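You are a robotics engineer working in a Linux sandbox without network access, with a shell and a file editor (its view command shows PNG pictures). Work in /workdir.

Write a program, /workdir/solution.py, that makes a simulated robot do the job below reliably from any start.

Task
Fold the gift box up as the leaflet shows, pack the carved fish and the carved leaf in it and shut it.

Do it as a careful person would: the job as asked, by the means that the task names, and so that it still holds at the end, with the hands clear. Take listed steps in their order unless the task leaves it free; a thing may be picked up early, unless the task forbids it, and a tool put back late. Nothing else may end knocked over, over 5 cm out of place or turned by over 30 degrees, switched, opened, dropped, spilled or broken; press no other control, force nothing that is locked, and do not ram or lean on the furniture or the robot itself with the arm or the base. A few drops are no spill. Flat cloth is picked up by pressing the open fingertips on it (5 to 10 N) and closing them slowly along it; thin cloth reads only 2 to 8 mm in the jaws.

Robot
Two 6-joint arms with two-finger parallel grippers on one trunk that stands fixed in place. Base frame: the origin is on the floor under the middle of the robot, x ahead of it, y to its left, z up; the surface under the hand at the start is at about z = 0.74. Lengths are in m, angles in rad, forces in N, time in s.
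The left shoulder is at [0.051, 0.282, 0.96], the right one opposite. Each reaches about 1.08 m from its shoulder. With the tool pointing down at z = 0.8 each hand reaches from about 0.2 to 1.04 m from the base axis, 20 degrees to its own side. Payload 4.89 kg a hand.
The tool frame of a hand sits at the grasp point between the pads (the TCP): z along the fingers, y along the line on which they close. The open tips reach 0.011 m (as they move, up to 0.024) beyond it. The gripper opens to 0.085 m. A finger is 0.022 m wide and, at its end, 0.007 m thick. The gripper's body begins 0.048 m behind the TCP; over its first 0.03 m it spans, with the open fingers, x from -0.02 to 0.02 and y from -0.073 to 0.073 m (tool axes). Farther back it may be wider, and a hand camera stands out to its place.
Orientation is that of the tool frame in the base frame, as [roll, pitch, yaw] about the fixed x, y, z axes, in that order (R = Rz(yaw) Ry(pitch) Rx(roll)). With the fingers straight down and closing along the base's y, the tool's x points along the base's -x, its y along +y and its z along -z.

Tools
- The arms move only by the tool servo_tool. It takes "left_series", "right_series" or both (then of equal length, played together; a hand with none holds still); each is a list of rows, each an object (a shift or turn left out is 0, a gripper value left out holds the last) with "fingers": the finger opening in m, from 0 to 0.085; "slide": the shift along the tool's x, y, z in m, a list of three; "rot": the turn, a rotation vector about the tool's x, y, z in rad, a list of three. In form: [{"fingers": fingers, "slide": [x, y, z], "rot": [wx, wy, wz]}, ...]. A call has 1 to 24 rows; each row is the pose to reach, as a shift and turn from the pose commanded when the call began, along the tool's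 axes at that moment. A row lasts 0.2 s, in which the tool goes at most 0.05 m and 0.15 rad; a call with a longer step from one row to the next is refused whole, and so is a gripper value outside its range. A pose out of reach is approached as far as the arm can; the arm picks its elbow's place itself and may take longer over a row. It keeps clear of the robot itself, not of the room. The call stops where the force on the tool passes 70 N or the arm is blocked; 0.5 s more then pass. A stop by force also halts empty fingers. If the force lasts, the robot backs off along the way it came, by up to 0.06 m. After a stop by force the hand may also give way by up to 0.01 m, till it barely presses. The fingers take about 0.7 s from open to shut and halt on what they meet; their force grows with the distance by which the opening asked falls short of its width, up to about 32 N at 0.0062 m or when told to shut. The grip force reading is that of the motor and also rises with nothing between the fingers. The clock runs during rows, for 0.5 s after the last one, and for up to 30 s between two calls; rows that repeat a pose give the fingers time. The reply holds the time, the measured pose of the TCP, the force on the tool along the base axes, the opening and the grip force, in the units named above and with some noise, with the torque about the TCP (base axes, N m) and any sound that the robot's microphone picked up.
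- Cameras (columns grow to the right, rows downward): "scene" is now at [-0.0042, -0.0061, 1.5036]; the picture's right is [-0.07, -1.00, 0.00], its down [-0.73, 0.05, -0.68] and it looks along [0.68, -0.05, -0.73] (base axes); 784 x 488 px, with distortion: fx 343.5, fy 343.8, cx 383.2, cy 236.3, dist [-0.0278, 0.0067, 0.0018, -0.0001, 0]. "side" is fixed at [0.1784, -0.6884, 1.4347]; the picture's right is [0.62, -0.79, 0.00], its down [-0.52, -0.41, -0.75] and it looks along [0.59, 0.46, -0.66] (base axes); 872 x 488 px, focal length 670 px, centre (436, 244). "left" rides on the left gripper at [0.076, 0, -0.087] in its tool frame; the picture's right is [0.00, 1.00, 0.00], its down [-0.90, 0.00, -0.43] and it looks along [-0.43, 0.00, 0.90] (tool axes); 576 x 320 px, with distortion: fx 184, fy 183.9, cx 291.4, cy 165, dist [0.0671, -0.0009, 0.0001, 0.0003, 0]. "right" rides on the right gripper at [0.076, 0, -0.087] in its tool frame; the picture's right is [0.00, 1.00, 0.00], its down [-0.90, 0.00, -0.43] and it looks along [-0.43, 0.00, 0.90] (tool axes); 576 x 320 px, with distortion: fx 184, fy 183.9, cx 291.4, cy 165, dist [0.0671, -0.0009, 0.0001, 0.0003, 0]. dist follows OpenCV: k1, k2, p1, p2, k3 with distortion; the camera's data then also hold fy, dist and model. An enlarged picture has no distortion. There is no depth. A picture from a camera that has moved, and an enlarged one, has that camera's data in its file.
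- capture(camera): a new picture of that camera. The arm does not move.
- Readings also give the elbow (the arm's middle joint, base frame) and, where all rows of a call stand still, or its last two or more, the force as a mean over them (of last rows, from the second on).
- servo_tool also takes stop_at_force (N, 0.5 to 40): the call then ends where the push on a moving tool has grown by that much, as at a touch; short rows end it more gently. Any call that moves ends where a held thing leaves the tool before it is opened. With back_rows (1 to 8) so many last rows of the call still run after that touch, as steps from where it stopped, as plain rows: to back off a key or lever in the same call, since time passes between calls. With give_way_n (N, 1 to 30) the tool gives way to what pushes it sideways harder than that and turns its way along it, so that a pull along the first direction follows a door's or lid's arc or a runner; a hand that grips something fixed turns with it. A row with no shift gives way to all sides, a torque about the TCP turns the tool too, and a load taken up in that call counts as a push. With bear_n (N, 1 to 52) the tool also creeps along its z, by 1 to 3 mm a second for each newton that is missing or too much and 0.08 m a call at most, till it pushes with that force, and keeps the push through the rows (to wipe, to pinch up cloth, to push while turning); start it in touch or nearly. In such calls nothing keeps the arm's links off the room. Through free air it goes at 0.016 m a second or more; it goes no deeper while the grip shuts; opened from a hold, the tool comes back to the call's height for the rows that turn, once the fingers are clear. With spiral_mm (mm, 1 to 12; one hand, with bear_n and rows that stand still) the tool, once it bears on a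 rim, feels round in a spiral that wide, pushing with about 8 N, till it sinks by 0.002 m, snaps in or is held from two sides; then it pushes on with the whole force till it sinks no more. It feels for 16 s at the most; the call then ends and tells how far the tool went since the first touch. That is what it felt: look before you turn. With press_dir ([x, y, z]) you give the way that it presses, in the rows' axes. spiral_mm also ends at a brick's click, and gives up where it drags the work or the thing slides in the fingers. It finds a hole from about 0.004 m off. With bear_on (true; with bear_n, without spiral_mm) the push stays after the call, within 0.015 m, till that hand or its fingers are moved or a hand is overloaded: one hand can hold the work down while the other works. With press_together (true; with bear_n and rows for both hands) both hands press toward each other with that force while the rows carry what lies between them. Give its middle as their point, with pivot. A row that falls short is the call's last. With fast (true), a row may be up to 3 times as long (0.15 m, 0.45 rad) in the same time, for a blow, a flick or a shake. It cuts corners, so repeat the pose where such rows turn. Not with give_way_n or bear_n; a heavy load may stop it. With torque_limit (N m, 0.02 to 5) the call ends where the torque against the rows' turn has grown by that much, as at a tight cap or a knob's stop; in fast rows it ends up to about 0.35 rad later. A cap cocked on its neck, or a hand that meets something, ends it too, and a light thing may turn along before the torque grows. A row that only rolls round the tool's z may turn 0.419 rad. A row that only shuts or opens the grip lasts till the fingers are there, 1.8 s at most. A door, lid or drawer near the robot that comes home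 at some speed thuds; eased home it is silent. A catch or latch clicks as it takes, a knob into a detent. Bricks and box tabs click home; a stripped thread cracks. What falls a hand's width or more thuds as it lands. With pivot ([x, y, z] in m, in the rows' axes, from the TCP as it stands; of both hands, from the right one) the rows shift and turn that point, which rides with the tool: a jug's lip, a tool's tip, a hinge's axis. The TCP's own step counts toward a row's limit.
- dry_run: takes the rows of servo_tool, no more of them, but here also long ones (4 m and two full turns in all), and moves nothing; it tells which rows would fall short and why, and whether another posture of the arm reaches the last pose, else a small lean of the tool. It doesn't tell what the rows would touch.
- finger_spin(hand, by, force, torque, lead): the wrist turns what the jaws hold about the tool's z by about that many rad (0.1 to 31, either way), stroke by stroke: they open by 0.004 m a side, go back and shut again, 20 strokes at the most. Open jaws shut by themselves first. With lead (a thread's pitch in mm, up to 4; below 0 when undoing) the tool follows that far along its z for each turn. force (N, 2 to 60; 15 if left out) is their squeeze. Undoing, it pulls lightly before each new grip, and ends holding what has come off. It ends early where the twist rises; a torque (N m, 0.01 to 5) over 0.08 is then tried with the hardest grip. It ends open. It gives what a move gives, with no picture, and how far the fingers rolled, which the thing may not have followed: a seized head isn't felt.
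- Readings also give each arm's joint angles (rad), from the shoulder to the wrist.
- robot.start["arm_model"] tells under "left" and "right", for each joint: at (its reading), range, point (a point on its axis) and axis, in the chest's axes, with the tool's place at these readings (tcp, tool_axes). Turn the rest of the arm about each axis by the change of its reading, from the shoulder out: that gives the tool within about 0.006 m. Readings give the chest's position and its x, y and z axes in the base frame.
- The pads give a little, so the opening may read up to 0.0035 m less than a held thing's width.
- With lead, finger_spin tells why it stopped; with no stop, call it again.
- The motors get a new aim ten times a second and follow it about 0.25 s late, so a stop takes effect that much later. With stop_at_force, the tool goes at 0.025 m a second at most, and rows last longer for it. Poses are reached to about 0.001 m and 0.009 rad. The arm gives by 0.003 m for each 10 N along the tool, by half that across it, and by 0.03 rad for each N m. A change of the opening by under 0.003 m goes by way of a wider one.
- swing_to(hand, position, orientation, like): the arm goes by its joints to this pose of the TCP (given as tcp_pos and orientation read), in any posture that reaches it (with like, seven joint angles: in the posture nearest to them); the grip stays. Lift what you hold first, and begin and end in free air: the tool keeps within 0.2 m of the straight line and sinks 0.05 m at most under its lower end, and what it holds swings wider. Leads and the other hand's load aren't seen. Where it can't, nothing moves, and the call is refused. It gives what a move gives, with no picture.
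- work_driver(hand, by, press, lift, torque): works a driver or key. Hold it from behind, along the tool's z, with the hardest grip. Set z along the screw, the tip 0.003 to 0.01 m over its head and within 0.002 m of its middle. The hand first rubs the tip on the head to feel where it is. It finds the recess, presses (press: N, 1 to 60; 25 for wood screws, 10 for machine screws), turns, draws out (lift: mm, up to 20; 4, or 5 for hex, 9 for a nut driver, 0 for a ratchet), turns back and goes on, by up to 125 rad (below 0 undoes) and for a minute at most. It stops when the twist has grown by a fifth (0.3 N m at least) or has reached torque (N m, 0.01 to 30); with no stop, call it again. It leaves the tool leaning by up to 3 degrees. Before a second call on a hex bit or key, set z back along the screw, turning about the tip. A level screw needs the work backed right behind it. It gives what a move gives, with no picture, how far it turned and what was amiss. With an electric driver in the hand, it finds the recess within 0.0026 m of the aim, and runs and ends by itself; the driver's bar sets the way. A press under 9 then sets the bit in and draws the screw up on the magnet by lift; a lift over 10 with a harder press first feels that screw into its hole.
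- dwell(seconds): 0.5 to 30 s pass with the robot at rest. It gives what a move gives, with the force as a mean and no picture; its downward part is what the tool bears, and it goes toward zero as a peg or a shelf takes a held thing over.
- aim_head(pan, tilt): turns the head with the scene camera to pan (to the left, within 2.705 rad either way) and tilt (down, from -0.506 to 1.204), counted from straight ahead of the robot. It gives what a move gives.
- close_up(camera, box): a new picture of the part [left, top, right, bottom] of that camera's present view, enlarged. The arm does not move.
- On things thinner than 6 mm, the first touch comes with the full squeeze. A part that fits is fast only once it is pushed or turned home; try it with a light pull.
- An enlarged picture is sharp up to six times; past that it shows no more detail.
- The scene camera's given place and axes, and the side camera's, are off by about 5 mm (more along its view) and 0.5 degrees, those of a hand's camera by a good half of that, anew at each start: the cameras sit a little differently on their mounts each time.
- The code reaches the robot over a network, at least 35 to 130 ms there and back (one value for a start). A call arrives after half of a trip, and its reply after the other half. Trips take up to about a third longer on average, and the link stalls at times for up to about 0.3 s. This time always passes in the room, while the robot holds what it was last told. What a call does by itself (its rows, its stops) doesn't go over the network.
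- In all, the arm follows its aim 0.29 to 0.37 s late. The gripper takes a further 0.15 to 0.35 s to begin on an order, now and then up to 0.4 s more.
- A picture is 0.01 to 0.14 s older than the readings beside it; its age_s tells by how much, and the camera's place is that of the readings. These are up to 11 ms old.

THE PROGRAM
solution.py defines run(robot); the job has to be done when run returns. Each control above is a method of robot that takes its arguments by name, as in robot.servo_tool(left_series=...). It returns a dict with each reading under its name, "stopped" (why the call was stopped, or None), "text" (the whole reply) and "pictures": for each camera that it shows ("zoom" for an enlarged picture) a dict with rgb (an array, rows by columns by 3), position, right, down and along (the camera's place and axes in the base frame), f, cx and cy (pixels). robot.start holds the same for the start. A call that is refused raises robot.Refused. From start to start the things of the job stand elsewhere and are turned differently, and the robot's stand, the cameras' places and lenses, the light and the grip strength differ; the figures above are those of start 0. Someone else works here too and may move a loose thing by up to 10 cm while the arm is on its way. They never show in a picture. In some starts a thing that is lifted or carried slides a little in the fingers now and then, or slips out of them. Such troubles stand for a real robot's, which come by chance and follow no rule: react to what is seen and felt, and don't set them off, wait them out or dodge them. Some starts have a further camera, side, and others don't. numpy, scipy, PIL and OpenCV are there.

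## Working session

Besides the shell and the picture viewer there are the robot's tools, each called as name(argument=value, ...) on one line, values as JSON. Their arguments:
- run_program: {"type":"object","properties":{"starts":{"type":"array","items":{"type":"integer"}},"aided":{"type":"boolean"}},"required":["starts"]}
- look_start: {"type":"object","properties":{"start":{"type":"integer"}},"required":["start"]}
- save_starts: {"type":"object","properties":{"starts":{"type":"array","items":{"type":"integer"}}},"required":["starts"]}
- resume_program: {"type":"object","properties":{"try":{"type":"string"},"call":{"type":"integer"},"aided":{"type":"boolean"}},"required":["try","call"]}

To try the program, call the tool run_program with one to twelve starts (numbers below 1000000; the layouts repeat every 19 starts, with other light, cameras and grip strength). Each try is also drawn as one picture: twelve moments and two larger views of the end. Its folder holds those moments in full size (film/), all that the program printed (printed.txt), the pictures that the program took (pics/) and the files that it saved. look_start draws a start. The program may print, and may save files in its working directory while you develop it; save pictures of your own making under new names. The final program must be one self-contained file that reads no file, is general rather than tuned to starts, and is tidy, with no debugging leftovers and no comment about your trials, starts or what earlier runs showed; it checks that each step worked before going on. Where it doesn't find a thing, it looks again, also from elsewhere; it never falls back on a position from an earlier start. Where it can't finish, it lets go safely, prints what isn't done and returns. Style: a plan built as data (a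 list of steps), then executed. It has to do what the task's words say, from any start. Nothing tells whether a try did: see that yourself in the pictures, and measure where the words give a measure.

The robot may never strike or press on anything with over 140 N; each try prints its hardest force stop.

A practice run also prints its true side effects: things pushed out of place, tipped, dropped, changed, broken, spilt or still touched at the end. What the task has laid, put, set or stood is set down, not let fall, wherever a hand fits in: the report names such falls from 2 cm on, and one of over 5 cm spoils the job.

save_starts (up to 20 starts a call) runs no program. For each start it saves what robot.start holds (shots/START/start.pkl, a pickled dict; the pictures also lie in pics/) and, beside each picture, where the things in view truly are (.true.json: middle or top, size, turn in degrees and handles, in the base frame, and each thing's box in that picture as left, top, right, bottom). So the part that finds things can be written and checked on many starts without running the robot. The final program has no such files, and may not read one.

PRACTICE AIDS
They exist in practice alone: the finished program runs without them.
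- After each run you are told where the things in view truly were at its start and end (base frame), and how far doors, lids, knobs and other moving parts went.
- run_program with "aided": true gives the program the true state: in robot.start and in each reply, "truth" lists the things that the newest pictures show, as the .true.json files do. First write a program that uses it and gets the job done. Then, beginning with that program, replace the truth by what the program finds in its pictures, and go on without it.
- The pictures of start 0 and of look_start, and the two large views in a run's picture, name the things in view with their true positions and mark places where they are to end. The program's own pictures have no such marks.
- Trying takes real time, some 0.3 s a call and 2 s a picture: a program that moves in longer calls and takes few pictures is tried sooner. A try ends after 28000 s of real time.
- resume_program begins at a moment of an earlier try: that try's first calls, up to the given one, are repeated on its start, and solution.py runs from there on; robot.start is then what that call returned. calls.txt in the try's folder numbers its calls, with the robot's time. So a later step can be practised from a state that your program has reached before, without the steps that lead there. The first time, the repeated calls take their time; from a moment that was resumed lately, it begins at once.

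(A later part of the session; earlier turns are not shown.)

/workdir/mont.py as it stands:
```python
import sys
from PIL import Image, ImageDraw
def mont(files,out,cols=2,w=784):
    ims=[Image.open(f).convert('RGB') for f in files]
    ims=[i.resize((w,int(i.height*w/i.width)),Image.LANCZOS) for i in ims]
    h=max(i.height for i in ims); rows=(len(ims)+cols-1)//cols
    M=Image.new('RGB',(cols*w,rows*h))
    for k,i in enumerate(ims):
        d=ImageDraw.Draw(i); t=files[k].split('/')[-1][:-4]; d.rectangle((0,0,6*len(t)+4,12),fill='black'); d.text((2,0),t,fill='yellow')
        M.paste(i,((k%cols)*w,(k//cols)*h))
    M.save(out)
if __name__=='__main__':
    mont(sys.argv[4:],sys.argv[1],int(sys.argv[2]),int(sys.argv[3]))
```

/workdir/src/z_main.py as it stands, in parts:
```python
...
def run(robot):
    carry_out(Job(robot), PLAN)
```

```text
truly, at the start (base frame, m): gift box middle [0.778, -0.133, 0.741], turned -84.0 degrees; carved fish middle [0.702, 0.144, 0.758], turned -96.0 degrees; gift box inside top [0.779, -0.132, 0.743], turned -84.0 degrees; carved leaf middle [0.785, 0.136, 0.758], turned -96.0 degrees; gift box inner wall middle [0.638, -0.148, 0.741], turned to 0.0 degrees (shut 90.0, open 0.0); gift box right front ear middle [0.698, -0.251, 0.741], turned to -0.0 degrees (shut 90.0, open 0.0); gift box wall top middle [0.663, -0.145, 0.741], turned to -0.0 degrees (shut 90.0, open 0.0); duster middle [0.686, 0.349, 0.758], its own corners [[0.747, 0.411, 0.741], [0.788, 0.293, 0.753], [0.56, 0.288, 0.741], [0.644, 0.456, 0.741]], 34% lying open; gift box front wall middle [0.689, -0.142, 0.741], turned to -0.0 degrees (shut 90.0, open 0.0); gift box right side middle [0.789, -0.241, 0.741], turned to 0.0 degrees (shut 90.0, open 0.0);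 order board middle [0.743, 0.139, 0.744], turned -96.0 degrees; gift box left front ear middle [0.675, -0.034, 0.741], turned to -0.0 degrees (shut 90.0, open 0.0); orange t-shirt middle [0.891, 0.327, 0.783], its own corners (two of the hem, then the upper outer ends) [[0.9, 0.233, 0.744], [0.874, 0.337, 0.742], [1.019, 0.247, 0.752], [0.825, 0.262, 0.741]], the middle of its top edge [0.924, 0.437, 0.744], 12% lying open; gift box left side middle [0.766, -0.024, 0.741], turned to 0.0 degrees (shut 90.0, open 0.0); gift box right back ear middle [0.877, -0.231, 0.741], turned to 0.0 degrees (shut 90.0, open 0.0)
truly, at the end (base frame, m): gift box middle [0.636, -0.139, 0.741], turned -91.0 degrees; carved fish middle [0.638, -0.176, 0.752], turned -31.0 degrees; gift box inside top [0.638, -0.139, 0.743], turned -91.0 degrees; carved leaf middle [0.634, -0.101, 0.752], turned -30.0 degrees; duster middle [0.686, 0.349, 0.758], its own corners [[0.747, 0.411, 0.741], [0.788, 0.293, 0.753], [0.56, 0.288, 0.741], [0.644, 0.456, 0.741]], 34% lying open; gift box right front ear middle [0.571, -0.196, 0.764], turned to 89.6 degrees (shut 90.0, open 0.0); gift box right lid wing middle [0.636, -0.222, 0.77], turned to 87.5 degrees (shut 90.0, open 0.0); gift box right side middle [0.634, -0.226, 0.764], turned to 89.2 degrees (shut 90.0, open 0.0); gift box wall top middle [0.572, -0.137, 0.787], turned to 90.0 degrees (shut 90.0, open 0.0); gift box front wall middle [0.569, -0.137, 0.764], turned to 89.3 degrees (shut 90.0, open 0.0); gift box lid flap middle [0.579, -0.138, 0.768], turned to 90.6 degrees (shut 90.0, open 0.0); gift box inner wall middle [0.576, -0.138, 0.764], turned to 89.1 degrees (shut 90.0, open 0.0); gift box lid middle [0.64, -0.139, 0.786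], turned to 89.6 degrees (shut 90.0, open 0.0); gift box right back ear middle [0.697, -0.202, 0.764], turned to 92.4 degrees (shut 90.0, open 0.0); gift box left front ear middle [0.574, -0.079, 0.764], turned to 89.6 degrees (shut 90.0, open 0.0); gift box back wall middle [0.702, -0.14, 0.764], turned to 90.6 degrees (shut 90.0, open 0.0)
truly, parts that move: gift box inner wall turns from 90 (shut) to 0 (open) degrees: 0 at the start, 0 to 107.6 on the way, 89.1 at the end; gift box right front ear turns from 90 (shut) to 0 (open) degrees: -0 at the start, -78.9 to 157.6 on the way, 89.6 at the end; gift box wall top turns from 90 (shut) to 0 (open) degrees: -0 at the start, -0 to 117.5 on the way, 90 at the end; gift box front wall turns from 90 (shut) to 0 (open) degrees: -0 at the start, -0 to 90.6 on the way, 89.3 at the end; gift box right side turns from 90 (shut) to 0 (open) degrees: 0 at the start, 0 to 161.1 on the way, 89.2 at the end; gift box left front ear turns from 90 (shut) to 0 (open) degrees: -0 at the start, -78.9 to 160.6 on the way, 89.6 at the end; gift box left side turns from 90 (shut) to 0 (open) degrees: 0 at the start, 0 to 161.3 on the way, 89.2 at the end; gift box right back ear turns from 90 (shut) to 0 (open) degrees: 0 at the start, -78.8 to 172 on the way, 92.4 at the end
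Could not pack the fish: a move ended early: stopped in row 9 (left hand): the held thing left the tool; the commanded pose is now the measured one.
The box is folded, packed and shut.

start 4018: the program ran to its end; ended at 445 s after 228 calls; force stops 0; side effects: none; picture: runs/057_start4018/film.png
truly, at the start (base frame, m): gift box middle [0.766, -0.091, 0.741], turned -94.0 degrees; carved fish middle [0.635, 0.179, 0.758], turned -81.0 degrees; gift box inside top [0.768, -0.091, 0.743], turned -94.0 degrees; carved leaf middle [0.718, 0.194, 0.758], turned -81.0 degrees; gift box right front ear middle [0.667, -0.193, 0.741], turned to -0.0 degrees (shut 90.0, open 0.0); order board middle [0.677, 0.186, 0.744], turned -81.0 degrees; gift box right side middle [0.759, -0.199, 0.741], turned to 0.0 degrees (shut 90.0, open 0.0); duster middle [0.686, 0.399, 0.758], its own corners [[0.747, 0.462, 0.741], [0.788, 0.343, 0.753], [0.56, 0.338, 0.741], [0.644, 0.506, 0.741]], 34% lying open; gift box wall top middle [0.651, -0.082, 0.741], turned to -0.0 degrees (shut 90.0, open 0.0); gift box front wall middle [0.677, -0.084, 0.741], turned to -0.0 degrees (shut 90.0, open 0.0); gift box inner wall middle [0.626, -0.081, 0.741], turned to 0.0 degrees (shut 90.0, open 0.0); gift box right back ear middle [0.847, -0.205, 0.741], turned to 0.0 degrees (shut 90.0, open 0.0); gift box left front ear middle [0.682, 0.025, 0.741], turned to -0.0 degrees (shut 90.0, open 0.0); gift box back wall middle [0.855, -0.097, 0.741], turned to -0.0 degrees (shut 90.0, open 0.0); gift box right lid wing middle [0.935, -0.201, 0.741], turned to 0.0 degrees (shut 90.0, open 0.0); orange t-shirt middle [0.891, 0.377, 0.783], its own corners (two of the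 hem, then the upper outer ends) [[0.9, 0.283, 0.744], [0.874, 0.387, 0.742], [1.019, 0.297, 0.752], [0.825, 0.313, 0.741]], the middle of its top edge [0.924, 0.487, 0.744], 12% lying open
truly, at the end (base frame, m): gift box middle [0.633, -0.091, 0.741], turned -89.0 degrees; carved fish middle [0.641, -0.127, 0.752], turned -28.0 degrees; gift box inside top [0.635, -0.091, 0.743], turned -89.0 degrees; carved leaf middle [0.63, -0.049, 0.752], turned -29.0 degrees; duster middle [0.686, 0.399, 0.758], its own corners [[0.747, 0.462, 0.741], [0.788, 0.343, 0.753], [0.56, 0.338, 0.741], [0.644, 0.506, 0.741]], 34% lying open; gift box right front ear middle [0.571, -0.15, 0.765], turned to 89.6 degrees (shut 90.0, open 0.0); gift box right lid wing middle [0.636, -0.174, 0.771], turned to 87.4 degrees (shut 90.0, open 0.0); gift box right side middle [0.634, -0.178, 0.764], turned to 88.9 degrees (shut 90.0, open 0.0); gift box wall top middle [0.57, -0.092, 0.787], turned to 85.2 degrees (shut 90.0, open 0.0); order board middle [0.677, 0.186, 0.744], turned -81.0 degrees; gift box lid flap middle [0.577, -0.092, 0.77], turned to 91.7 degrees (shut 90.0, open 0.0); gift box front wall middle [0.566, -0.092, 0.764], turned to 89.4 degrees (shut 90.0, open 0.0); gift box inner wall middle [0.573, -0.092, 0.765], turned to 93.9 degrees (shut 90.0, open 0.0); gift box right back ear middle [0.696, -0.151, 0.764], turned to 92.3 degrees (shut 90.0, open 0.0); gift box lid middle [0.638, -0.091, 0.788], turned to 88.4 degrees (shut 90.0, open 0.0)
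truly, parts that move: gift box right front ear turns from 90 (shut) to 0 (open) degrees: -0 at the start, -78.2 to 158.7 on the way, 89.6 at the end; gift box right side turns from 90 (shut) to 0 (open) degrees: 0 at the start, 0 to 160.9 on the way, 88.9 at the end; gift box wall top turns from 90 (shut) to 0 (open) degrees: -0 at the start, -0 to 115 on the way, 85.2 at the end; gift box front wall turns from 90 (shut) to 0 (open) degrees: -0 at the start, -0 to 90.6 on the way, 89.4 at the end; gift box inner wall turns from 90 (shut) to 0 (open) degrees: 0 at the start, 0 to 108.1 on the way, 93.9 at the end; gift box right back ear turns from 90 (shut) to 0 (open) degrees: 0 at the start, -78.2 to 172 on the way, 92.3 at the end; gift box left front ear turns from 90 (shut) to 0 (open) degrees: -0 at the start, -78.9 to 159.9 on the way, 89.6 at the end; gift box back wall turns from 90 (shut) to 0 (open) degrees: -0 at the start, -1.1 to 90.6 on the way, 90.6 at the end
Could not pack the leaf: the leaf is not in the jaws.
The box is folded, packed and shut.
```

```bash
cd /workdir; python3 - <<'E'
import glob,subprocess
F=[]
for d in sorted(glob.glob('runs/057_*')):
    F+=[sorted(glob.glob(d+'/pics/*_zoom.png'))[-1],sorted(glob.glob(d+'/pics/*_left.png'))[-1]]
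subprocess.run(['python3','mont.py','pics/m_057.png','4','400',*F])
E
```

```text
(no output)
```

View /workdir/pics/m_057.png

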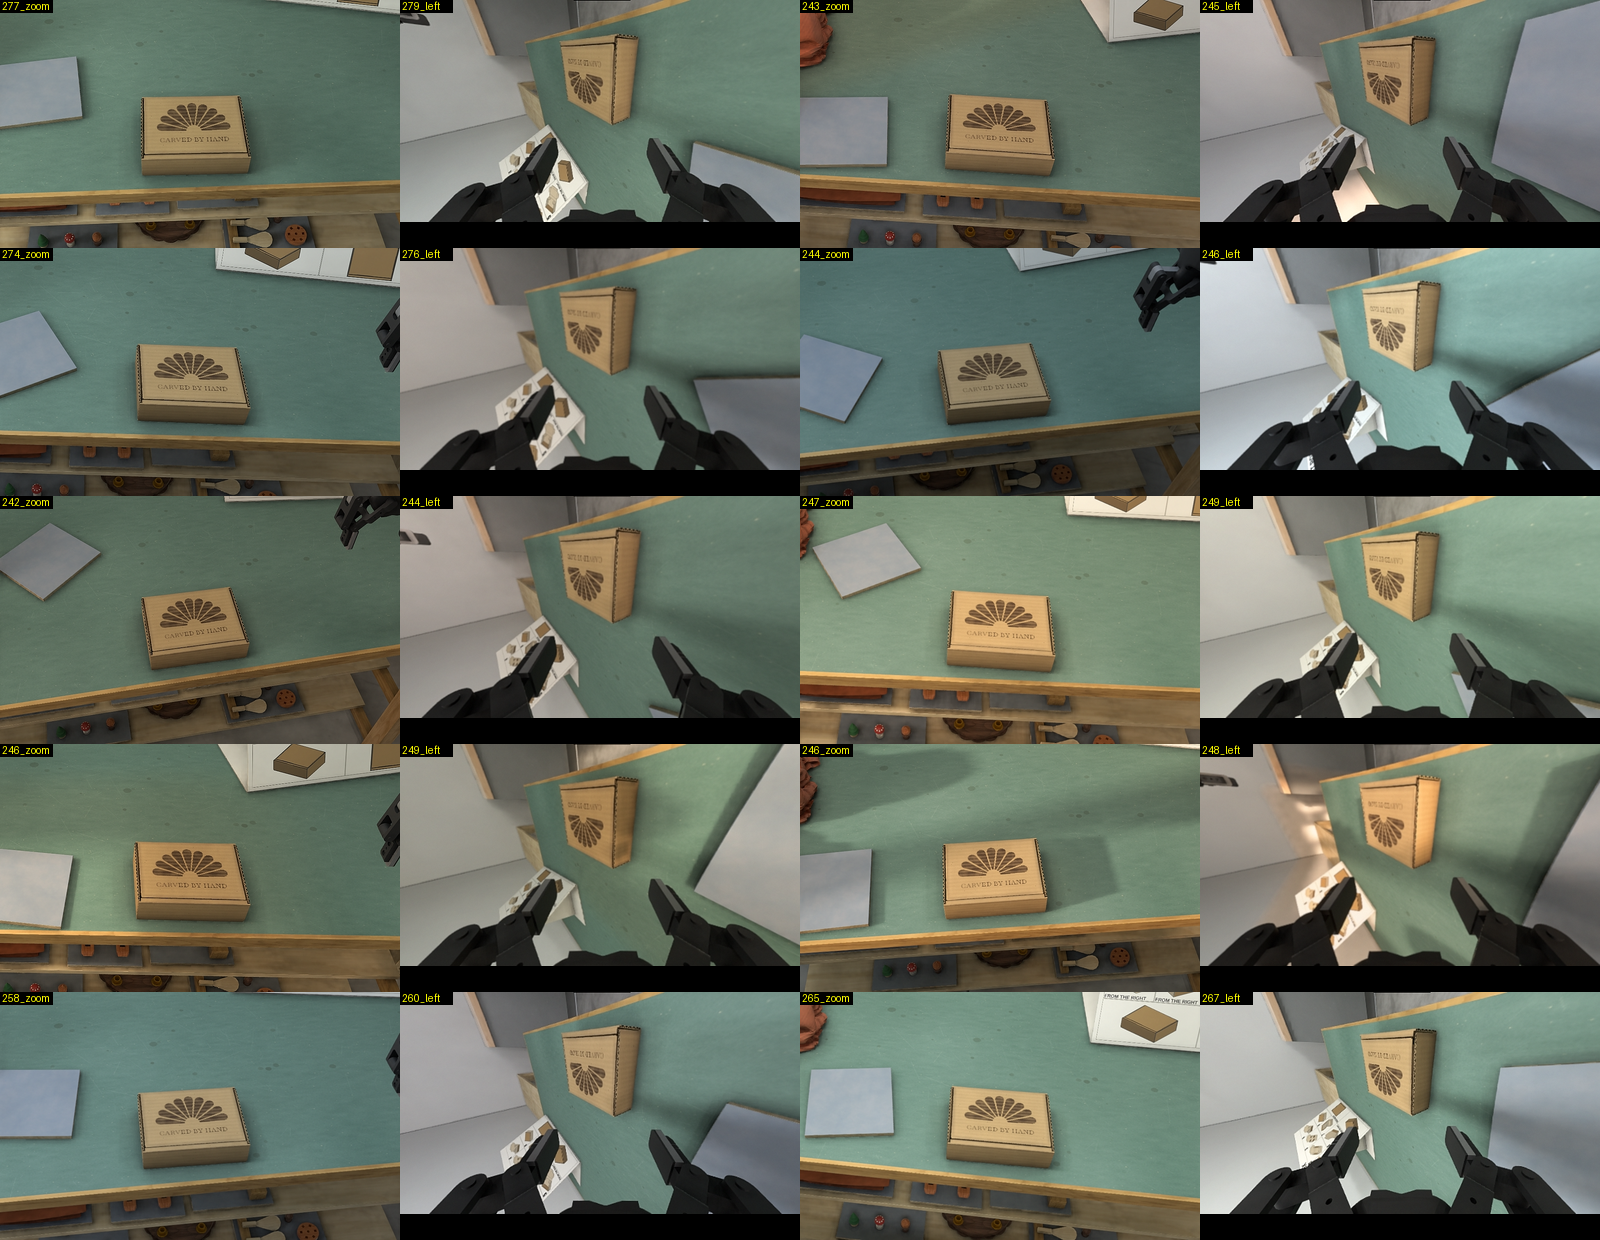

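View /workdir/runs/057_start4017/film.png

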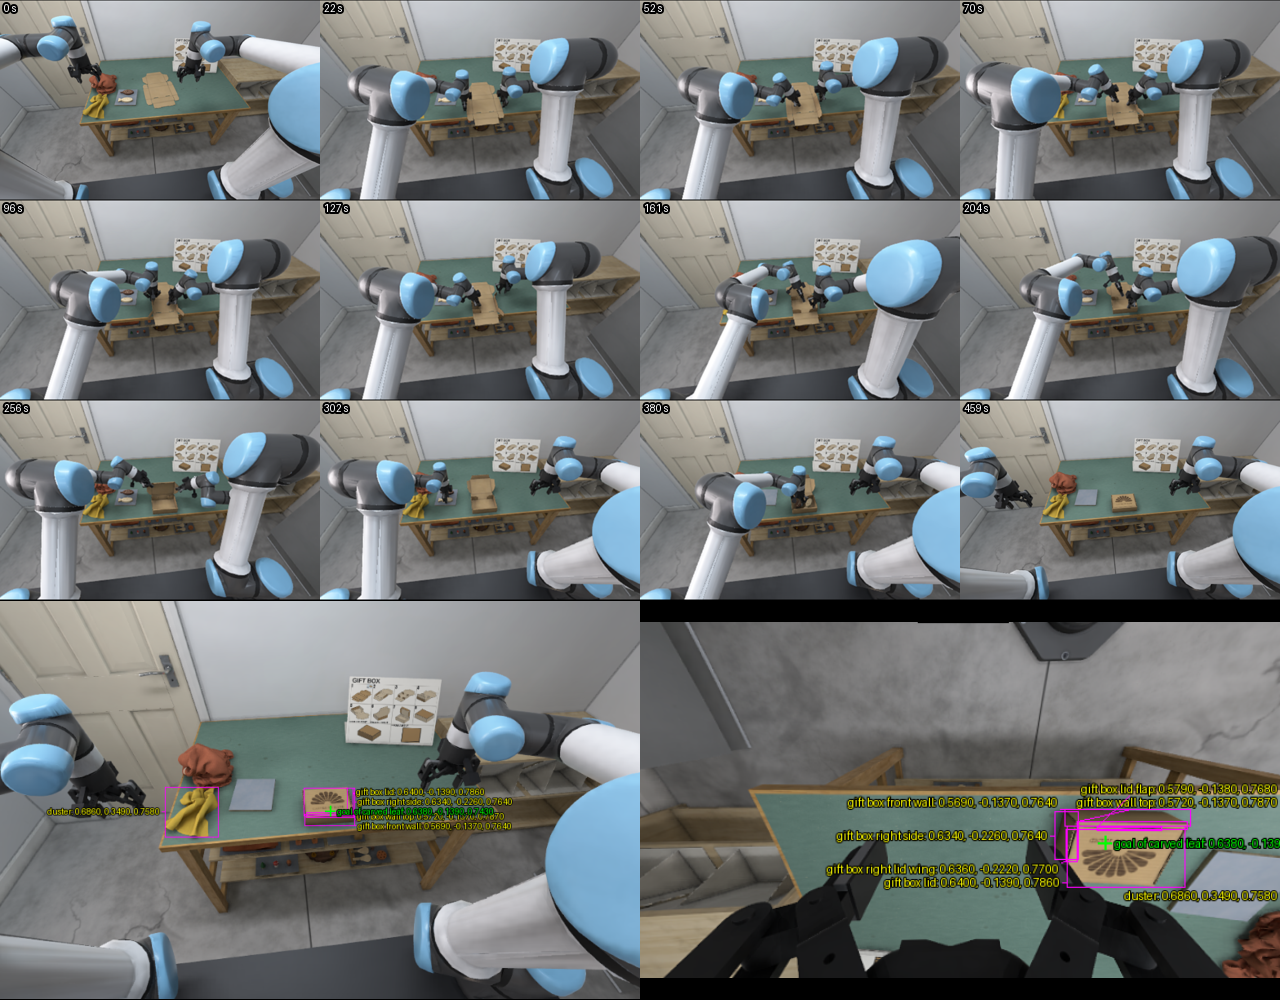

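```bash
cd /workdir && for s in 4009 4011 4017 4018; do echo $s $(ls runs/057_start$s/pics | grep png | awk -F_ '$1>150' | sed 's/.png//;s/_zoom/z/;s/_left/L/' | tr '\n' ' '); done
```

```text
4009 187z 189z 190z 192L 200z 201L 209L 211z 212z 214L 228z 229z 231L 239z 240L 248L 250z 251z 265z 266z 276z 277z 279L
4011 173z 175z 176z 178L 191z 192z 195L 207L 214z 215L 223L 225z 226z 228L 236z 237L 245L 247z 248z 262z 263z 273z 274z 276L
4017 168z 170z 171z 173L 186z 187z 190L 197z 198L 206L 208z 209z 212L 219z 220L 228L 230z 231z 246z 247z 257z 258z 260L
4018 175z 177z 179z 181L 189z 190L 197L 200z 201z 203L 216z 217z 219L 227z 228L 235L 238z 239z 253z 254z 264z 265z 267L
```

```bash
cd /workdir && R=runs/057_start; python3 mont.py pics/m_057b.png 4 400 ${R}4009/pics/{212,229}_zoom.png ${R}4011/pics/{176,192}_zoom.png ${R}4017/pics/{171,187}_zoom.png ${R}4018/pics/{201,217}_zoom.png
```

```text
(no output)
```

View /workdir/pics/m_057b.png

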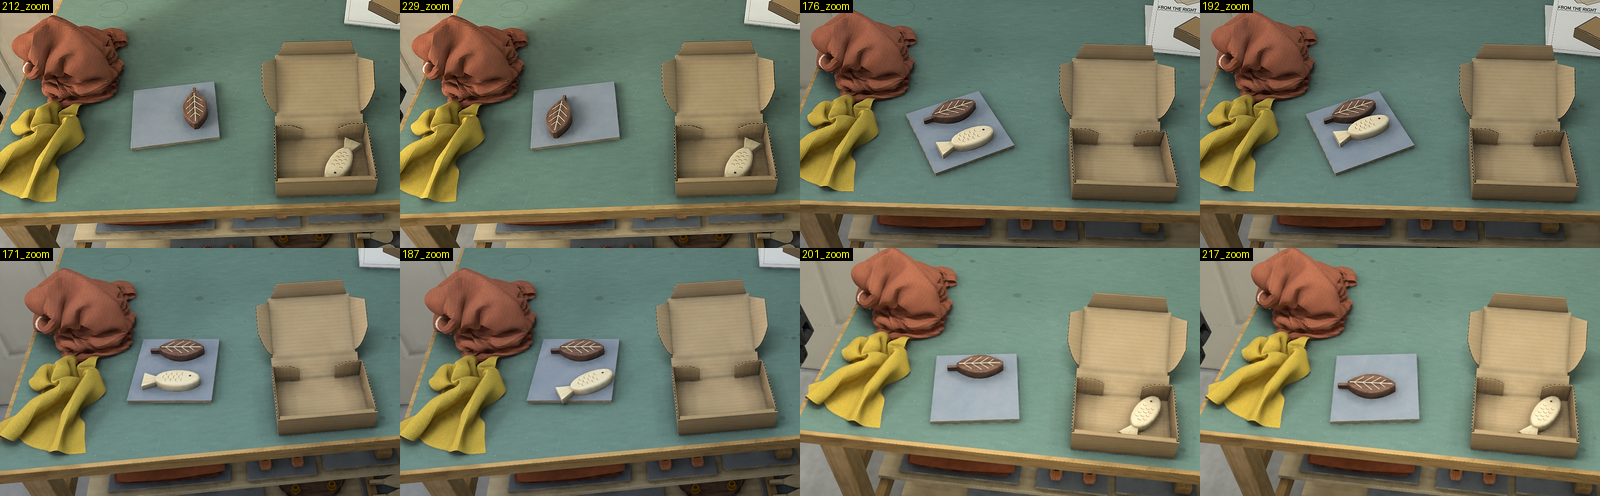

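run_program(starts=[4019,4020,4021,4022,4023,4024,4025,4026,4027,4028])

```text
start 4019: the program ran to its end; ended at 415 s after 204 calls; force stops 0; side effects: none; picture: runs/058_start4019/film.png
truly, at the start (base frame, m): gift box middle [0.719, -0.056, 0.741], turned -64.0 degrees; carved fish middle [0.676, 0.267, 0.758], turned 177.0 degrees; gift box inside top [0.721, -0.055, 0.743], turned -64.0 degrees; carved leaf middle [0.673, 0.183, 0.758], turned 177.0 degrees; order board middle [0.673, 0.225, 0.744], turned 177.0 degrees; duster middle [0.636, 0.449, 0.758], its own corners [[0.697, 0.511, 0.741], [0.738, 0.393, 0.753], [0.51, 0.388, 0.741], [0.594, 0.556, 0.741]], 34% lying open; orange t-shirt middle [0.841, 0.427, 0.783], its own corners (two of the hem, then the upper outer ends) [[0.85, 0.333, 0.744], [0.824, 0.437, 0.742], [0.969, 0.347, 0.752], [0.775, 0.362, 0.741]], the middle of its top edge [0.874, 0.537, 0.744], 12% lying open; gift box right front ear middle [0.683, -0.194, 0.741], turned to -0.0 degrees (shut 90.0, open 0.0); gift box right side middle [0.766, -0.154, 0.741], turned to 0.0 degrees (shut 90.0, open 0.0); gift box left back ear middle [0.752, 0.081, 0.741], turned to 0.0 degrees (shut 90.0, open 0.0); gift box wall top middle [0.615, -0.106, 0.741], turned to -0.0 degrees (shut 90.0, open 0.0); gift box inner wall middle [0.592, -0.117, 0.741], turned to 0.0 degrees (shut 90.0, open 0.0); gift box front wall middle [0.639, -0.095, 0.741], turned to -0.0 degrees (shut 90.0, open 0.0); gift box left lid wing middle [0.835, 0.109, 0.741], turned to 0.0 degrees (shut 90.0, open 0.0); gift box left side middle [0.672, 0.043, 0.741], turned to 0.0 degrees (shut 90.0, open 0.0); gift box right back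 ear middle [0.846, -0.116, 0.741], turned to 0.0 degrees (shut 90.0, open 0.0)
truly, at the end (base frame, m): gift box middle [0.581, -0.059, 0.741], turned -90.0 degrees; carved fish middle [0.579, -0.095, 0.752], turned 150.0 degrees; gift box inside top [0.582, -0.059, 0.743], turned -90.0 degrees; carved leaf middle [0.584, -0.022, 0.752], turned 150.0 degrees; duster middle [0.636, 0.449, 0.758], its own corners [[0.697, 0.511, 0.741], [0.738, 0.393, 0.753], [0.51, 0.388, 0.741], [0.594, 0.556, 0.741]], 34% lying open; gift box right side middle [0.58, -0.145, 0.764], turned to 89.3 degrees (shut 90.0, open 0.0); gift box right lid wing middle [0.582, -0.141, 0.769], turned to 87.5 degrees (shut 90.0, open 0.0); order board middle [0.673, 0.225, 0.744], turned 177.0 degrees; gift box right front ear middle [0.517, -0.117, 0.764], turned to 89.6 degrees (shut 90.0, open 0.0); gift box right back ear middle [0.643, -0.12, 0.764], turned to 91.2 degrees (shut 90.0, open 0.0); gift box wall top middle [0.517, -0.058, 0.786], turned to 90.7 degrees (shut 90.0, open 0.0); orange t-shirt middle [0.841, 0.427, 0.783], its own corners (two of the hem, then the upper outer ends) [[0.85, 0.333, 0.744], [0.824, 0.437, 0.742], [0.969, 0.347, 0.752], [0.775, 0.362, 0.741]], the middle of its top edge [0.874, 0.537, 0.744], 12% lying open; gift box lid flap middle [0.524, -0.058, 0.768], turned to 90.4 degrees (shut 90.0, open 0.0); gift box front wall middle [0.514, -0.058, 0.764], turned to 89.3 degrees (shut 90.0, open 0.0); gift box inner wall middle [0.521, -0.058, 0.764], turned to 88.4 degrees (shut 90.0, open 0.0); gift box lid middle [0.585, -0.059, 0.786], turned to 89.8 degrees (shut 90.0, open 0.0)
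truly, parts that move: gift box right front ear turns from 90 (shut) to 0 (open) degrees: -0 at the start, -78.9 to 158 on the way, 89.6 at the end; gift box right side turns from 90 (shut) to 0 (open) degrees: 0 at the start, 0 to 161.5 on the way, 89.3 at the end; gift box left back ear turns from 90 (shut) to 0 (open) degrees: 0 at the start, -78.8 to 172 on the way, 91.6 at the end; gift box wall top turns from 90 (shut) to 0 (open) degrees: -0 at the start, -0 to 118.1 on the way, 90.7 at the end; gift box inner wall turns from 90 (shut) to 0 (open) degrees: 0 at the start, 0 to 108.4 on the way, 88.4 at the end; gift box front wall turns from 90 (shut) to 0 (open) degrees: -0 at the start, -0 to 90.6 on the way, 89.3 at the end; gift box left lid wing turns from 90 (shut) to 0 (open) degrees: 0 at the start, -0.2 to 107.8 on the way, 87.5 at the end; gift box left side turns from 90 (shut) to 0 (open) degrees: 0 at the start, 0 to 161.1 on the way, 89.3 at the end
The box is folded, packed and shut.

start 4020: the program ran to its end; ended at 424 s after 208 calls; force stops 0; side effects: none; picture: runs/058_start4020/film.png
truly, at the start (base frame, m): gift box middle [0.675, -0.216, 0.741], turned -87.0 degrees; carved fish middle [0.656, 0.084, 0.758], turned -175.0 degrees; gift box inside top [0.677, -0.216, 0.743], turned -87.0 degrees; carved leaf middle [0.665, 0.001, 0.758], turned -175.0 degrees; gift box right front ear middle [0.588, -0.33, 0.741], turned to -0.0 degrees (shut 90.0, open 0.0); gift box inner wall middle [0.535, -0.223, 0.741], turned to 0.0 degrees (shut 90.0, open 0.0); gift box wall top middle [0.56, -0.222, 0.741], turned to -0.0 degrees (shut 90.0, open 0.0); order board middle [0.66, 0.042, 0.744], turned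 -175.0 degrees; gift box front wall middle [0.586, -0.221, 0.741], turned to -0.0 degrees (shut 90.0, open 0.0); gift box right side middle [0.68, -0.326, 0.741], turned to 0.0 degrees (shut 90.0, open 0.0); gift box left front ear middle [0.578, -0.112, 0.741], turned to -0.0 degrees (shut 90.0, open 0.0); duster middle [0.636, 0.299, 0.758], its own corners [[0.697, 0.362, 0.741], [0.738, 0.243, 0.753], [0.51, 0.238, 0.741], [0.594, 0.406, 0.741]], 34% lying open; gift box left side middle [0.67, -0.107, 0.741], turned to 0.0 degrees (shut 90.0, open 0.0); gift box right back ear middle [0.769, -0.321, 0.741], turned to 0.0 degrees (shut 90.0, open 0.0); gift box left back ear middle [0.759, -0.104, 0.741], turned to 0.0 degrees (shut 90.0, open 0.0); gift box back wall middle [0.764, -0.212, 0.741], turned to -0.0 degrees (shut 90.0, open 0.0)
truly, at the end (base frame, m): gift box middle [0.577, -0.233, 0.741], turned -91.0 degrees; carved fish middle [0.576, -0.269, 0.752], turned 150.0 degrees; gift box inside top [0.579, -0.233, 0.743], turned -91.0 degrees; carved leaf middle [0.579, -0.197, 0.752], turned 150.0 degrees; gift box right front ear middle [0.513, -0.29, 0.764], turned to 89.6 degrees (shut 90.0, open 0.0); gift box right lid wing middle [0.577, -0.316, 0.77], turned to 87.5 degrees (shut 90.0, open 0.0); gift box right side middle [0.576, -0.32, 0.764], turned to 89.3 degrees (shut 90.0, open 0.0); gift box wall top middle [0.514, -0.232, 0.786], turned to 91.2 degrees (shut 90.0, open 0.0); gift box lid flap middle [0.521, -0.232, 0.768], turned to 90.9 degrees (shut 90.0, open 0.0); gift box front wall middle [0.51, -0.232, 0.764], turned to 89.3 degrees (shut 90.0, open 0.0); gift box lid middle [0.582, -0.233, 0.787], turned to 89.3 degrees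 (shut 90.0, open 0.0); gift box inner wall middle [0.518, -0.232, 0.764], turned to 87.9 degrees (shut 90.0, open 0.0); gift box right back ear middle [0.639, -0.295, 0.764], turned to 91.7 degrees (shut 90.0, open 0.0); duster middle [0.636, 0.299, 0.758], its own corners [[0.697, 0.362, 0.741], [0.738, 0.243, 0.753], [0.51, 0.238, 0.741], [0.594, 0.406, 0.741]], 34% lying open; gift box left front ear middle [0.515, -0.173, 0.764], turned to 89.6 degrees (shut 90.0, open 0.0); gift box back wall middle [0.644, -0.234, 0.764], turned to 90.6 degrees (shut 90.0, open 0.0)
truly, parts that move: gift box right front ear turns from 90 (shut) to 0 (open) degrees: -0 at the start, -78.9 to 157.9 on the way, 89.6 at the end; gift box inner wall turns from 90 (shut) to 0 (open) degrees: 0 at the start, 0 to 106 on the way, 87.9 at the end; gift box wall top turns from 90 (shut) to 0 (open) degrees: -0 at the start, -0 to 115.7 on the way, 91.2 at the end; gift box front wall turns from 90 (shut) to 0 (open) degrees: -0 at the start, -0 to 90.6 on the way, 89.3 at the end; gift box right side turns from 90 (shut) to 0 (open) degrees: 0 at the start, 0 to 161.4 on the way, 89.3 at the end; gift box left front ear turns from 90 (shut) to 0 (open) degrees: -0 at the start, -78.9 to 158 on the way, 89.6 at the end; gift box left side turns from 90 (shut) to 0 (open) degrees: 0 at the start, -0.2 to 161.4 on the way, 89.4 at the end; gift box right back ear turns from 90 (shut) to 0 (open) degrees: 0 at the start, -78.9 to 172 on the way, 91.7 at the end
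The box is folded, packed and shut.

start 4021: the program ran to its end; ended at 454 s after 226 calls; force stops 0; side effects: none; picture: runs/058_start4021/film.png
truly, at the start (base frame, m): gift box middle [0.692, -0.074, 0.741], turned 140.0 degrees; carved fish middle [0.708, 0.32, 0.758], turned 111.0 degrees; gift box inside top [0.691, -0.075, 0.743], turned 140.0 degrees; carved leaf middle [0.63, 0.288, 0.758], turned 111.0 degrees; gift box lid middle [0.58, -0.206, 0.741], turned to -0.0 degrees (shut 90.0, open 0.0); gift box lid flap middle [0.529, -0.267, 0.741], turned to 0.0 degrees (shut 90.0, open 0.0); gift box right lid wing middle [0.503, -0.144, 0.741], turned to 0.0 degrees (shut 90.0, open 0.0); gift box back wall middle [0.635, -0.142, 0.741], turned to -0.0 degrees (shut 90.0, open 0.0); gift box left lid wing middle [0.654, -0.272, 0.741], turned to 0.0 degrees (shut 90.0, open 0.0); gift box right back ear middle [0.552, -0.071, 0.741], turned to 0.0 degrees (shut 90.0, open 0.0); order board middle [0.668, 0.305, 0.744], turned 111.0 degrees; gift box left back ear middle [0.718, -0.212, 0.741], turned to 0.0 degrees (shut 90.0, open 0.0); duster middle [0.686, 0.499, 0.758], its own corners [[0.747, 0.561, 0.741], [0.788, 0.443, 0.753], [0.56, 0.438, 0.741], [0.644, 0.606, 0.741]], 34% lying open; gift box right side middle [0.609, -0.003, 0.741], turned to 0.0 degrees (shut 90.0, open 0.0); gift box left side middle [0.776, -0.144, 0.741], turned to -0.0 degrees (shut 90.0, open 0.0); orange t-shirt middle [0.891, 0.477, 0.783], its own corners (two of the hem, then the upper outer ends) [[0.9, 0.383, 0.744], [0.874, 0.487, 0.742], [1.019, 0.397, 0.752], [0.825, 0.412, 0.741]], the middle of its top edge [0.924, 0.587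, 0.744], 12% lying open
truly, at the end (base frame, m): gift box middle [0.625, -0.032, 0.741], turned -91.0 degrees; carved fish middle [0.625, -0.069, 0.752], turned 149.0 degrees; gift box inside top [0.627, -0.032, 0.743], turned -91.0 degrees; carved leaf middle [0.629, 0.004, 0.752], turned 151.0 degrees; duster middle [0.686, 0.499, 0.758], its own corners [[0.747, 0.561, 0.741], [0.788, 0.443, 0.753], [0.56, 0.438, 0.741], [0.644, 0.606, 0.741]], 34% lying open; order board middle [0.668, 0.305, 0.744], turned 111.0 degrees; gift box right side middle [0.624, -0.119, 0.764], turned to 89.2 degrees (shut 90.0, open 0.0); gift box right lid wing middle [0.626, -0.114, 0.77], turned to 87.5 degrees (shut 90.0, open 0.0); gift box right front ear middle [0.561, -0.089, 0.764], turned to 89.6 degrees (shut 90.0, open 0.0)
truly, parts that move: gift box lid turns from 90 (shut) to 0 (open) degrees: -0 at the start, -0.3 to 89.4 on the way, 89.4 at the end; gift box lid flap turns from 90 (shut) to 0 (open) degrees: 0 at the start, 0 to 113.2 on the way, 90.8 at the end; gift box right lid wing turns from 90 (shut) to 0 (open) degrees: 0 at the start, -0.5 to 97.2 on the way, 87.5 at the end; gift box back wall turns from 90 (shut) to 0 (open) degrees: -0 at the start, -1.1 to 90.6 on the way, 90.6 at the end; gift box left lid wing turns from 90 (shut) to 0 (open) degrees: 0 at the start, -0.1 to 100.4 on the way, 87.5 at the end; gift box right back ear turns from 90 (shut) to 0 (open) degrees: 0 at the start, -78.8 to 172 on the way, 90.7 at the end; gift box left back ear turns from 90 (shut) to 0 (open) degrees: 0 at the start, -78.9 to 172 on the way, 91.3 at the end; gift box right side turns from 90 (shut) to 0 (open) degrees: 0 at the start, 0 to 161.3 on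 the way, 89.2 at the end
The box is folded, packed and shut.

start 4022: the program ran to its end; ended at 404 s after 206 calls; force stops 0; side effects: none; picture: runs/058_start4022/film.png
truly, at the start (base frame, m): gift box middle [0.581, -0.143, 0.741], turned -110.0 degrees; carved fish middle [0.552, 0.091, 0.758], turned -51.0 degrees; gift box inside top [0.582, -0.144, 0.743], turned -110.0 degrees; carved leaf middle [0.617, 0.145, 0.758], turned -51.0 degrees; duster middle [0.586, 0.349, 0.758], its own corners [[0.647, 0.412, 0.741], [0.688, 0.293, 0.753], [0.46, 0.288, 0.741], [0.544, 0.456, 0.741]], 34% lying open; orange t-shirt middle [0.791, 0.327, 0.783], its own corners (two of the hem, then the upper outer ends) [[0.8, 0.233, 0.744], [0.774, 0.337, 0.742], [0.919, 0.247, 0.752], [0.725, 0.263, 0.741]], the middle of its top edge [0.824, 0.437, 0.744], 12% lying open; gift box right lid wing middle [0.712, -0.297, 0.741], turned to 0.0 degrees (shut 90.0, open 0.0); order board middle [0.585, 0.118, 0.744], turned -51.0 degrees; gift box right back ear middle [0.626, -0.276, 0.741], turned to 0.0 degrees (shut 90.0, open 0.0); gift box lid middle [0.743, -0.203, 0.741], turned to -0.0 degrees (shut 90.0, open 0.0); gift box lid flap middle [0.818, -0.23, 0.741], turned to 0.0 degrees (shut 90.0, open 0.0); gift box back wall middle [0.664, -0.174, 0.741], turned to -0.0 degrees (shut 90.0, open 0.0); box leaflet middle [0.886, -0.507, 0.873], turned -77.0 degrees; gift box right side middle [0.543, -0.246, 0.741], turned to 0.0 degrees (shut 90.0, open 0.0); gift box left lid wing middle [0.78, -0.111, 0.741], turned to 0.0 degrees (shut 90.0, open 0.0); gift box left back ear middle [0.701, -0.072, 0.741], turned to 0.0 degrees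 (shut 90.0, open 0.0)
truly, at the end (base frame, m): gift box middle [0.525, -0.155, 0.741], turned -97.0 degrees; carved fish middle [0.522, -0.194, 0.752], turned -36.0 degrees; gift box inside top [0.527, -0.155, 0.743], turned -97.0 degrees; carved leaf middle [0.526, -0.115, 0.752], turned -34.0 degrees; duster middle [0.586, 0.349, 0.758], its own corners [[0.647, 0.412, 0.741], [0.688, 0.293, 0.753], [0.46, 0.288, 0.741], [0.544, 0.456, 0.741]], 34% lying open; gift box right lid wing middle [0.517, -0.237, 0.769], turned to 87.5 degrees (shut 90.0, open 0.0); gift box right side middle [0.515, -0.241, 0.764], turned to 89.2 degrees (shut 90.0, open 0.0); gift box right front ear middle [0.455, -0.205, 0.764], turned to 89.6 degrees (shut 90.0, open 0.0); gift box right back ear middle [0.58, -0.223, 0.764], turned to 91.6 degrees (shut 90.0, open 0.0); gift box lid middle [0.529, -0.155, 0.786], turned to 90.0 degrees (shut 90.0, open 0.0); gift box wall top middle [0.462, -0.147, 0.787], turned to 89.8 degrees (shut 90.0, open 0.0); gift box lid flap middle [0.469, -0.148, 0.767], turned to 90.3 degrees (shut 90.0, open 0.0); gift box inner wall middle [0.466, -0.148, 0.764], turned to 89.3 degrees (shut 90.0, open 0.0); gift box front wall middle [0.458, -0.147, 0.764], turned to 89.3 degrees (shut 90.0, open 0.0); gift box back wall middle [0.591, -0.162, 0.764], turned to 90.6 degrees (shut 90.0, open 0.0); orange t-shirt middle [0.791, 0.327, 0.783], its own corners (two of the hem, then the upper outer ends) [[0.8, 0.233, 0.744], [0.774, 0.337, 0.742], [0.919, 0.247, 0.752], [0.725, 0.263, 0.741]], the middle of its top edge [0.824, 0.437, 0.744], 12% lying open
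truly, parts that move: gift box right lid wing turns from 90 (shut) to 0 (open) degrees: 0 at the start, -0.1 to 95.8 on the way, 87.5 at the end; gift box right back ear turns from 90 (shut) to 0 (open) degrees: 0 at the start, -78.8 to 172 on the way, 91.6 at the end; gift box lid turns from 90 (shut) to 0 (open) degrees: -0 at the start, -0.3 to 90 on the way, 90 at the end; gift box lid flap turns from 90 (shut) to 0 (open) degrees: 0 at the start, 0 to 112.7 on the way, 90.3 at the end; gift box back wall turns from 90 (shut) to 0 (open) degrees: -0 at the start, -1.2 to 90.6 on the way, 90.6 at the end; gift box right side turns from 90 (shut) to 0 (open) degrees: 0 at the start, -0.1 to 161.5 on the way, 89.2 at the end; gift box left lid wing turns from 90 (shut) to 0 (open) degrees: 0 at the start, 0 to 109.1 on the way, 87.5 at the end; gift box left back ear turns from 90 (shut) to 0 (open) degrees: 0 at the start, -78.9 to 172 on the way, 91.8 at the end
The box is folded, packed and shut.

start 4023: the program ran to its end; ended at 421 s after 208 calls; force stops 0; side effects: none; picture: runs/058_start4023/film.png
truly, at the start (base frame, m): gift box middle [0.628, -0.09, 0.741], turned -87.0 degrees; carved fish middle [0.605, 0.177, 0.758], turned -19.0 degrees; gift box inside top [0.63, -0.089, 0.743], turned -87.0 degrees; carved leaf middle [0.631, 0.257, 0.758], turned -19.0 degrees; duster middle [0.636, 0.449, 0.758], its own corners [[0.697, 0.511, 0.741], [0.738, 0.393, 0.753], [0.51, 0.388, 0.741], [0.594, 0.556, 0.741]], 34% lying open; order board middle [0.619, 0.217, 0.744], turned -19.0 degrees; gift box right side middle [0.634, -0.199, 0.741], turned to 0.0 degrees (shut 90.0, open 0.0); gift box right back ear middle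 [0.723, -0.193, 0.741], turned to 0.0 degrees (shut 90.0, open 0.0); gift box right front ear middle [0.542, -0.203, 0.741], turned to -0.0 degrees (shut 90.0, open 0.0); gift box back wall middle [0.717, -0.085, 0.741], turned to -0.0 degrees (shut 90.0, open 0.0); gift box front wall middle [0.539, -0.094, 0.741], turned to -0.0 degrees (shut 90.0, open 0.0); gift box wall top middle [0.513, -0.096, 0.741], turned to -0.0 degrees (shut 90.0, open 0.0); gift box right lid wing middle [0.809, -0.178, 0.741], turned to 0.0 degrees (shut 90.0, open 0.0); gift box inner wall middle [0.488, -0.097, 0.741], turned to -0.0 degrees (shut 90.0, open 0.0); orange t-shirt middle [0.841, 0.427, 0.783], its own corners (two of the hem, then the upper outer ends) [[0.85, 0.333, 0.744], [0.824, 0.437, 0.742], [0.969, 0.347, 0.752], [0.775, 0.362, 0.741]], the middle of its top edge [0.874, 0.537, 0.744], 12% lying open; gift box lid middle [0.801, -0.08, 0.741], turned to -0.0 degrees (shut 90.0, open 0.0)
truly, at the end (base frame, m): gift box middle [0.579, -0.078, 0.741], turned -91.0 degrees; carved fish middle [0.584, -0.116, 0.752], turned -32.0 degrees; gift box inside top [0.581, -0.078, 0.743], turned -91.0 degrees; carved leaf middle [0.582, -0.033, 0.752], turned -31.0 degrees; duster middle [0.636, 0.449, 0.758], its own corners [[0.697, 0.511, 0.741], [0.738, 0.393, 0.753], [0.51, 0.388, 0.741], [0.594, 0.556, 0.741]], 34% lying open; order board middle [0.619, 0.217, 0.744], turned -19.0 degrees; gift box right side middle [0.577, -0.164, 0.764], turned to 89.1 degrees (shut 90.0, open 0.0); gift box right lid wing middle [0.579, -0.16, 0.769], turned to 87.4 degrees (shut 90.0, open 0.0); gift box right front ear middle [0.514, -0.134, 0.764], turned to 89.6 degrees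 (shut 90.0, open 0.0); gift box right back ear middle [0.64, -0.14, 0.764], turned to 92.2 degrees (shut 90.0, open 0.0); gift box wall top middle [0.515, -0.076, 0.787], turned to 89.4 degrees (shut 90.0, open 0.0); gift box lid flap middle [0.522, -0.076, 0.768], turned to 90.6 degrees (shut 90.0, open 0.0); gift box lid middle [0.583, -0.078, 0.786], turned to 89.7 degrees (shut 90.0, open 0.0); gift box front wall middle [0.512, -0.076, 0.764], turned to 89.3 degrees (shut 90.0, open 0.0); gift box inner wall middle [0.519, -0.076, 0.764], turned to 89.7 degrees (shut 90.0, open 0.0); orange t-shirt middle [0.841, 0.427, 0.783], its own corners (two of the hem, then the upper outer ends) [[0.85, 0.333, 0.744], [0.824, 0.437, 0.742], [0.969, 0.347, 0.752], [0.775, 0.362, 0.741]], the middle of its top edge [0.874, 0.537, 0.744], 12% lying open
truly, parts that move: gift box right side turns from 90 (shut) to 0 (open) degrees: 0 at the start, 0 to 161.4 on the way, 89.1 at the end; gift box right back ear turns from 90 (shut) to 0 (open) degrees: 0 at the start, -78.9 to 172 on the way, 92.2 at the end; gift box right front ear turns from 90 (shut) to 0 (open) degrees: -0 at the start, -78.9 to 156.4 on the way, 89.6 at the end; gift box back wall turns from 90 (shut) to 0 (open) degrees: -0 at the start, -1.1 to 90.7 on the way, 90.6 at the end; gift box front wall turns from 90 (shut) to 0 (open) degrees: -0 at the start, -0 to 90.6 on the way, 89.3 at the end; gift box wall top turns from 90 (shut) to 0 (open) degrees: -0 at the start, -0 to 118.1 on the way, 89.4 at the end; gift box right lid wing turns from 90 (shut) to 0 (open) degrees: 0 at the start, 0 to 95.6 on the way, 87.4 at the end; gift box inner wall turns from 90 (shut) to 0 (open) degrees: -0 at the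 start, -0 to 108.1 on the way, 89.7 at the end
The box is folded, packed and shut.

start 4024: the program ran to its end; ended at 419 s after 210 calls; force stops 0; side effects: none; picture: runs/058_start4024/film.png
truly, at the start (base frame, m): gift box middle [0.786, -0.142, 0.741], turned -62.0 degrees; carved fish middle [0.698, 0.18, 0.758], turned -111.0 degrees; gift box inside top [0.788, -0.141, 0.743], turned -62.0 degrees; carved leaf middle [0.777, 0.15, 0.758], turned -111.0 degrees; gift box inner wall middle [0.661, -0.207, 0.741], turned to 0.0 degrees (shut 90.0, open 0.0); gift box wall top middle [0.684, -0.195, 0.741], turned to -0.0 degrees (shut 90.0, open 0.0); gift box right front ear middle [0.755, -0.281, 0.741], turned to -0.0 degrees (shut 90.0, open 0.0); gift box front wall middle [0.707, -0.183, 0.741], turned to -0.0 degrees (shut 90.0, open 0.0); gift box left front ear middle [0.654, -0.087, 0.741], turned to -0.0 degrees (shut 90.0, open 0.0); gift box right side middle [0.837, -0.238, 0.741], turned to 0.0 degrees (shut 90.0, open 0.0); duster middle [0.686, 0.399, 0.758], its own corners [[0.747, 0.461, 0.741], [0.788, 0.343, 0.753], [0.56, 0.338, 0.741], [0.644, 0.506, 0.741]], 34% lying open; gift box left side middle [0.736, -0.045, 0.741], turned to 0.0 degrees (shut 90.0, open 0.0); order board middle [0.737, 0.164, 0.744], turned -111.0 degrees; gift box right back ear middle [0.915, -0.197, 0.741], turned to 0.0 degrees (shut 90.0, open 0.0); gift box back wall middle [0.865, -0.1, 0.741], turned to -0.0 degrees (shut 90.0, open 0.0); orange t-shirt middle [0.891, 0.377, 0.783], its own corners (two of the hem, then the upper outer ends) [[0.9, 0.283, 0.744], [0.874, 0.387, 0.742], [1.019, 0.297, 0.752], [0.825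, 0.312, 0.741]], the middle of its top edge [0.924, 0.487, 0.744], 12% lying open
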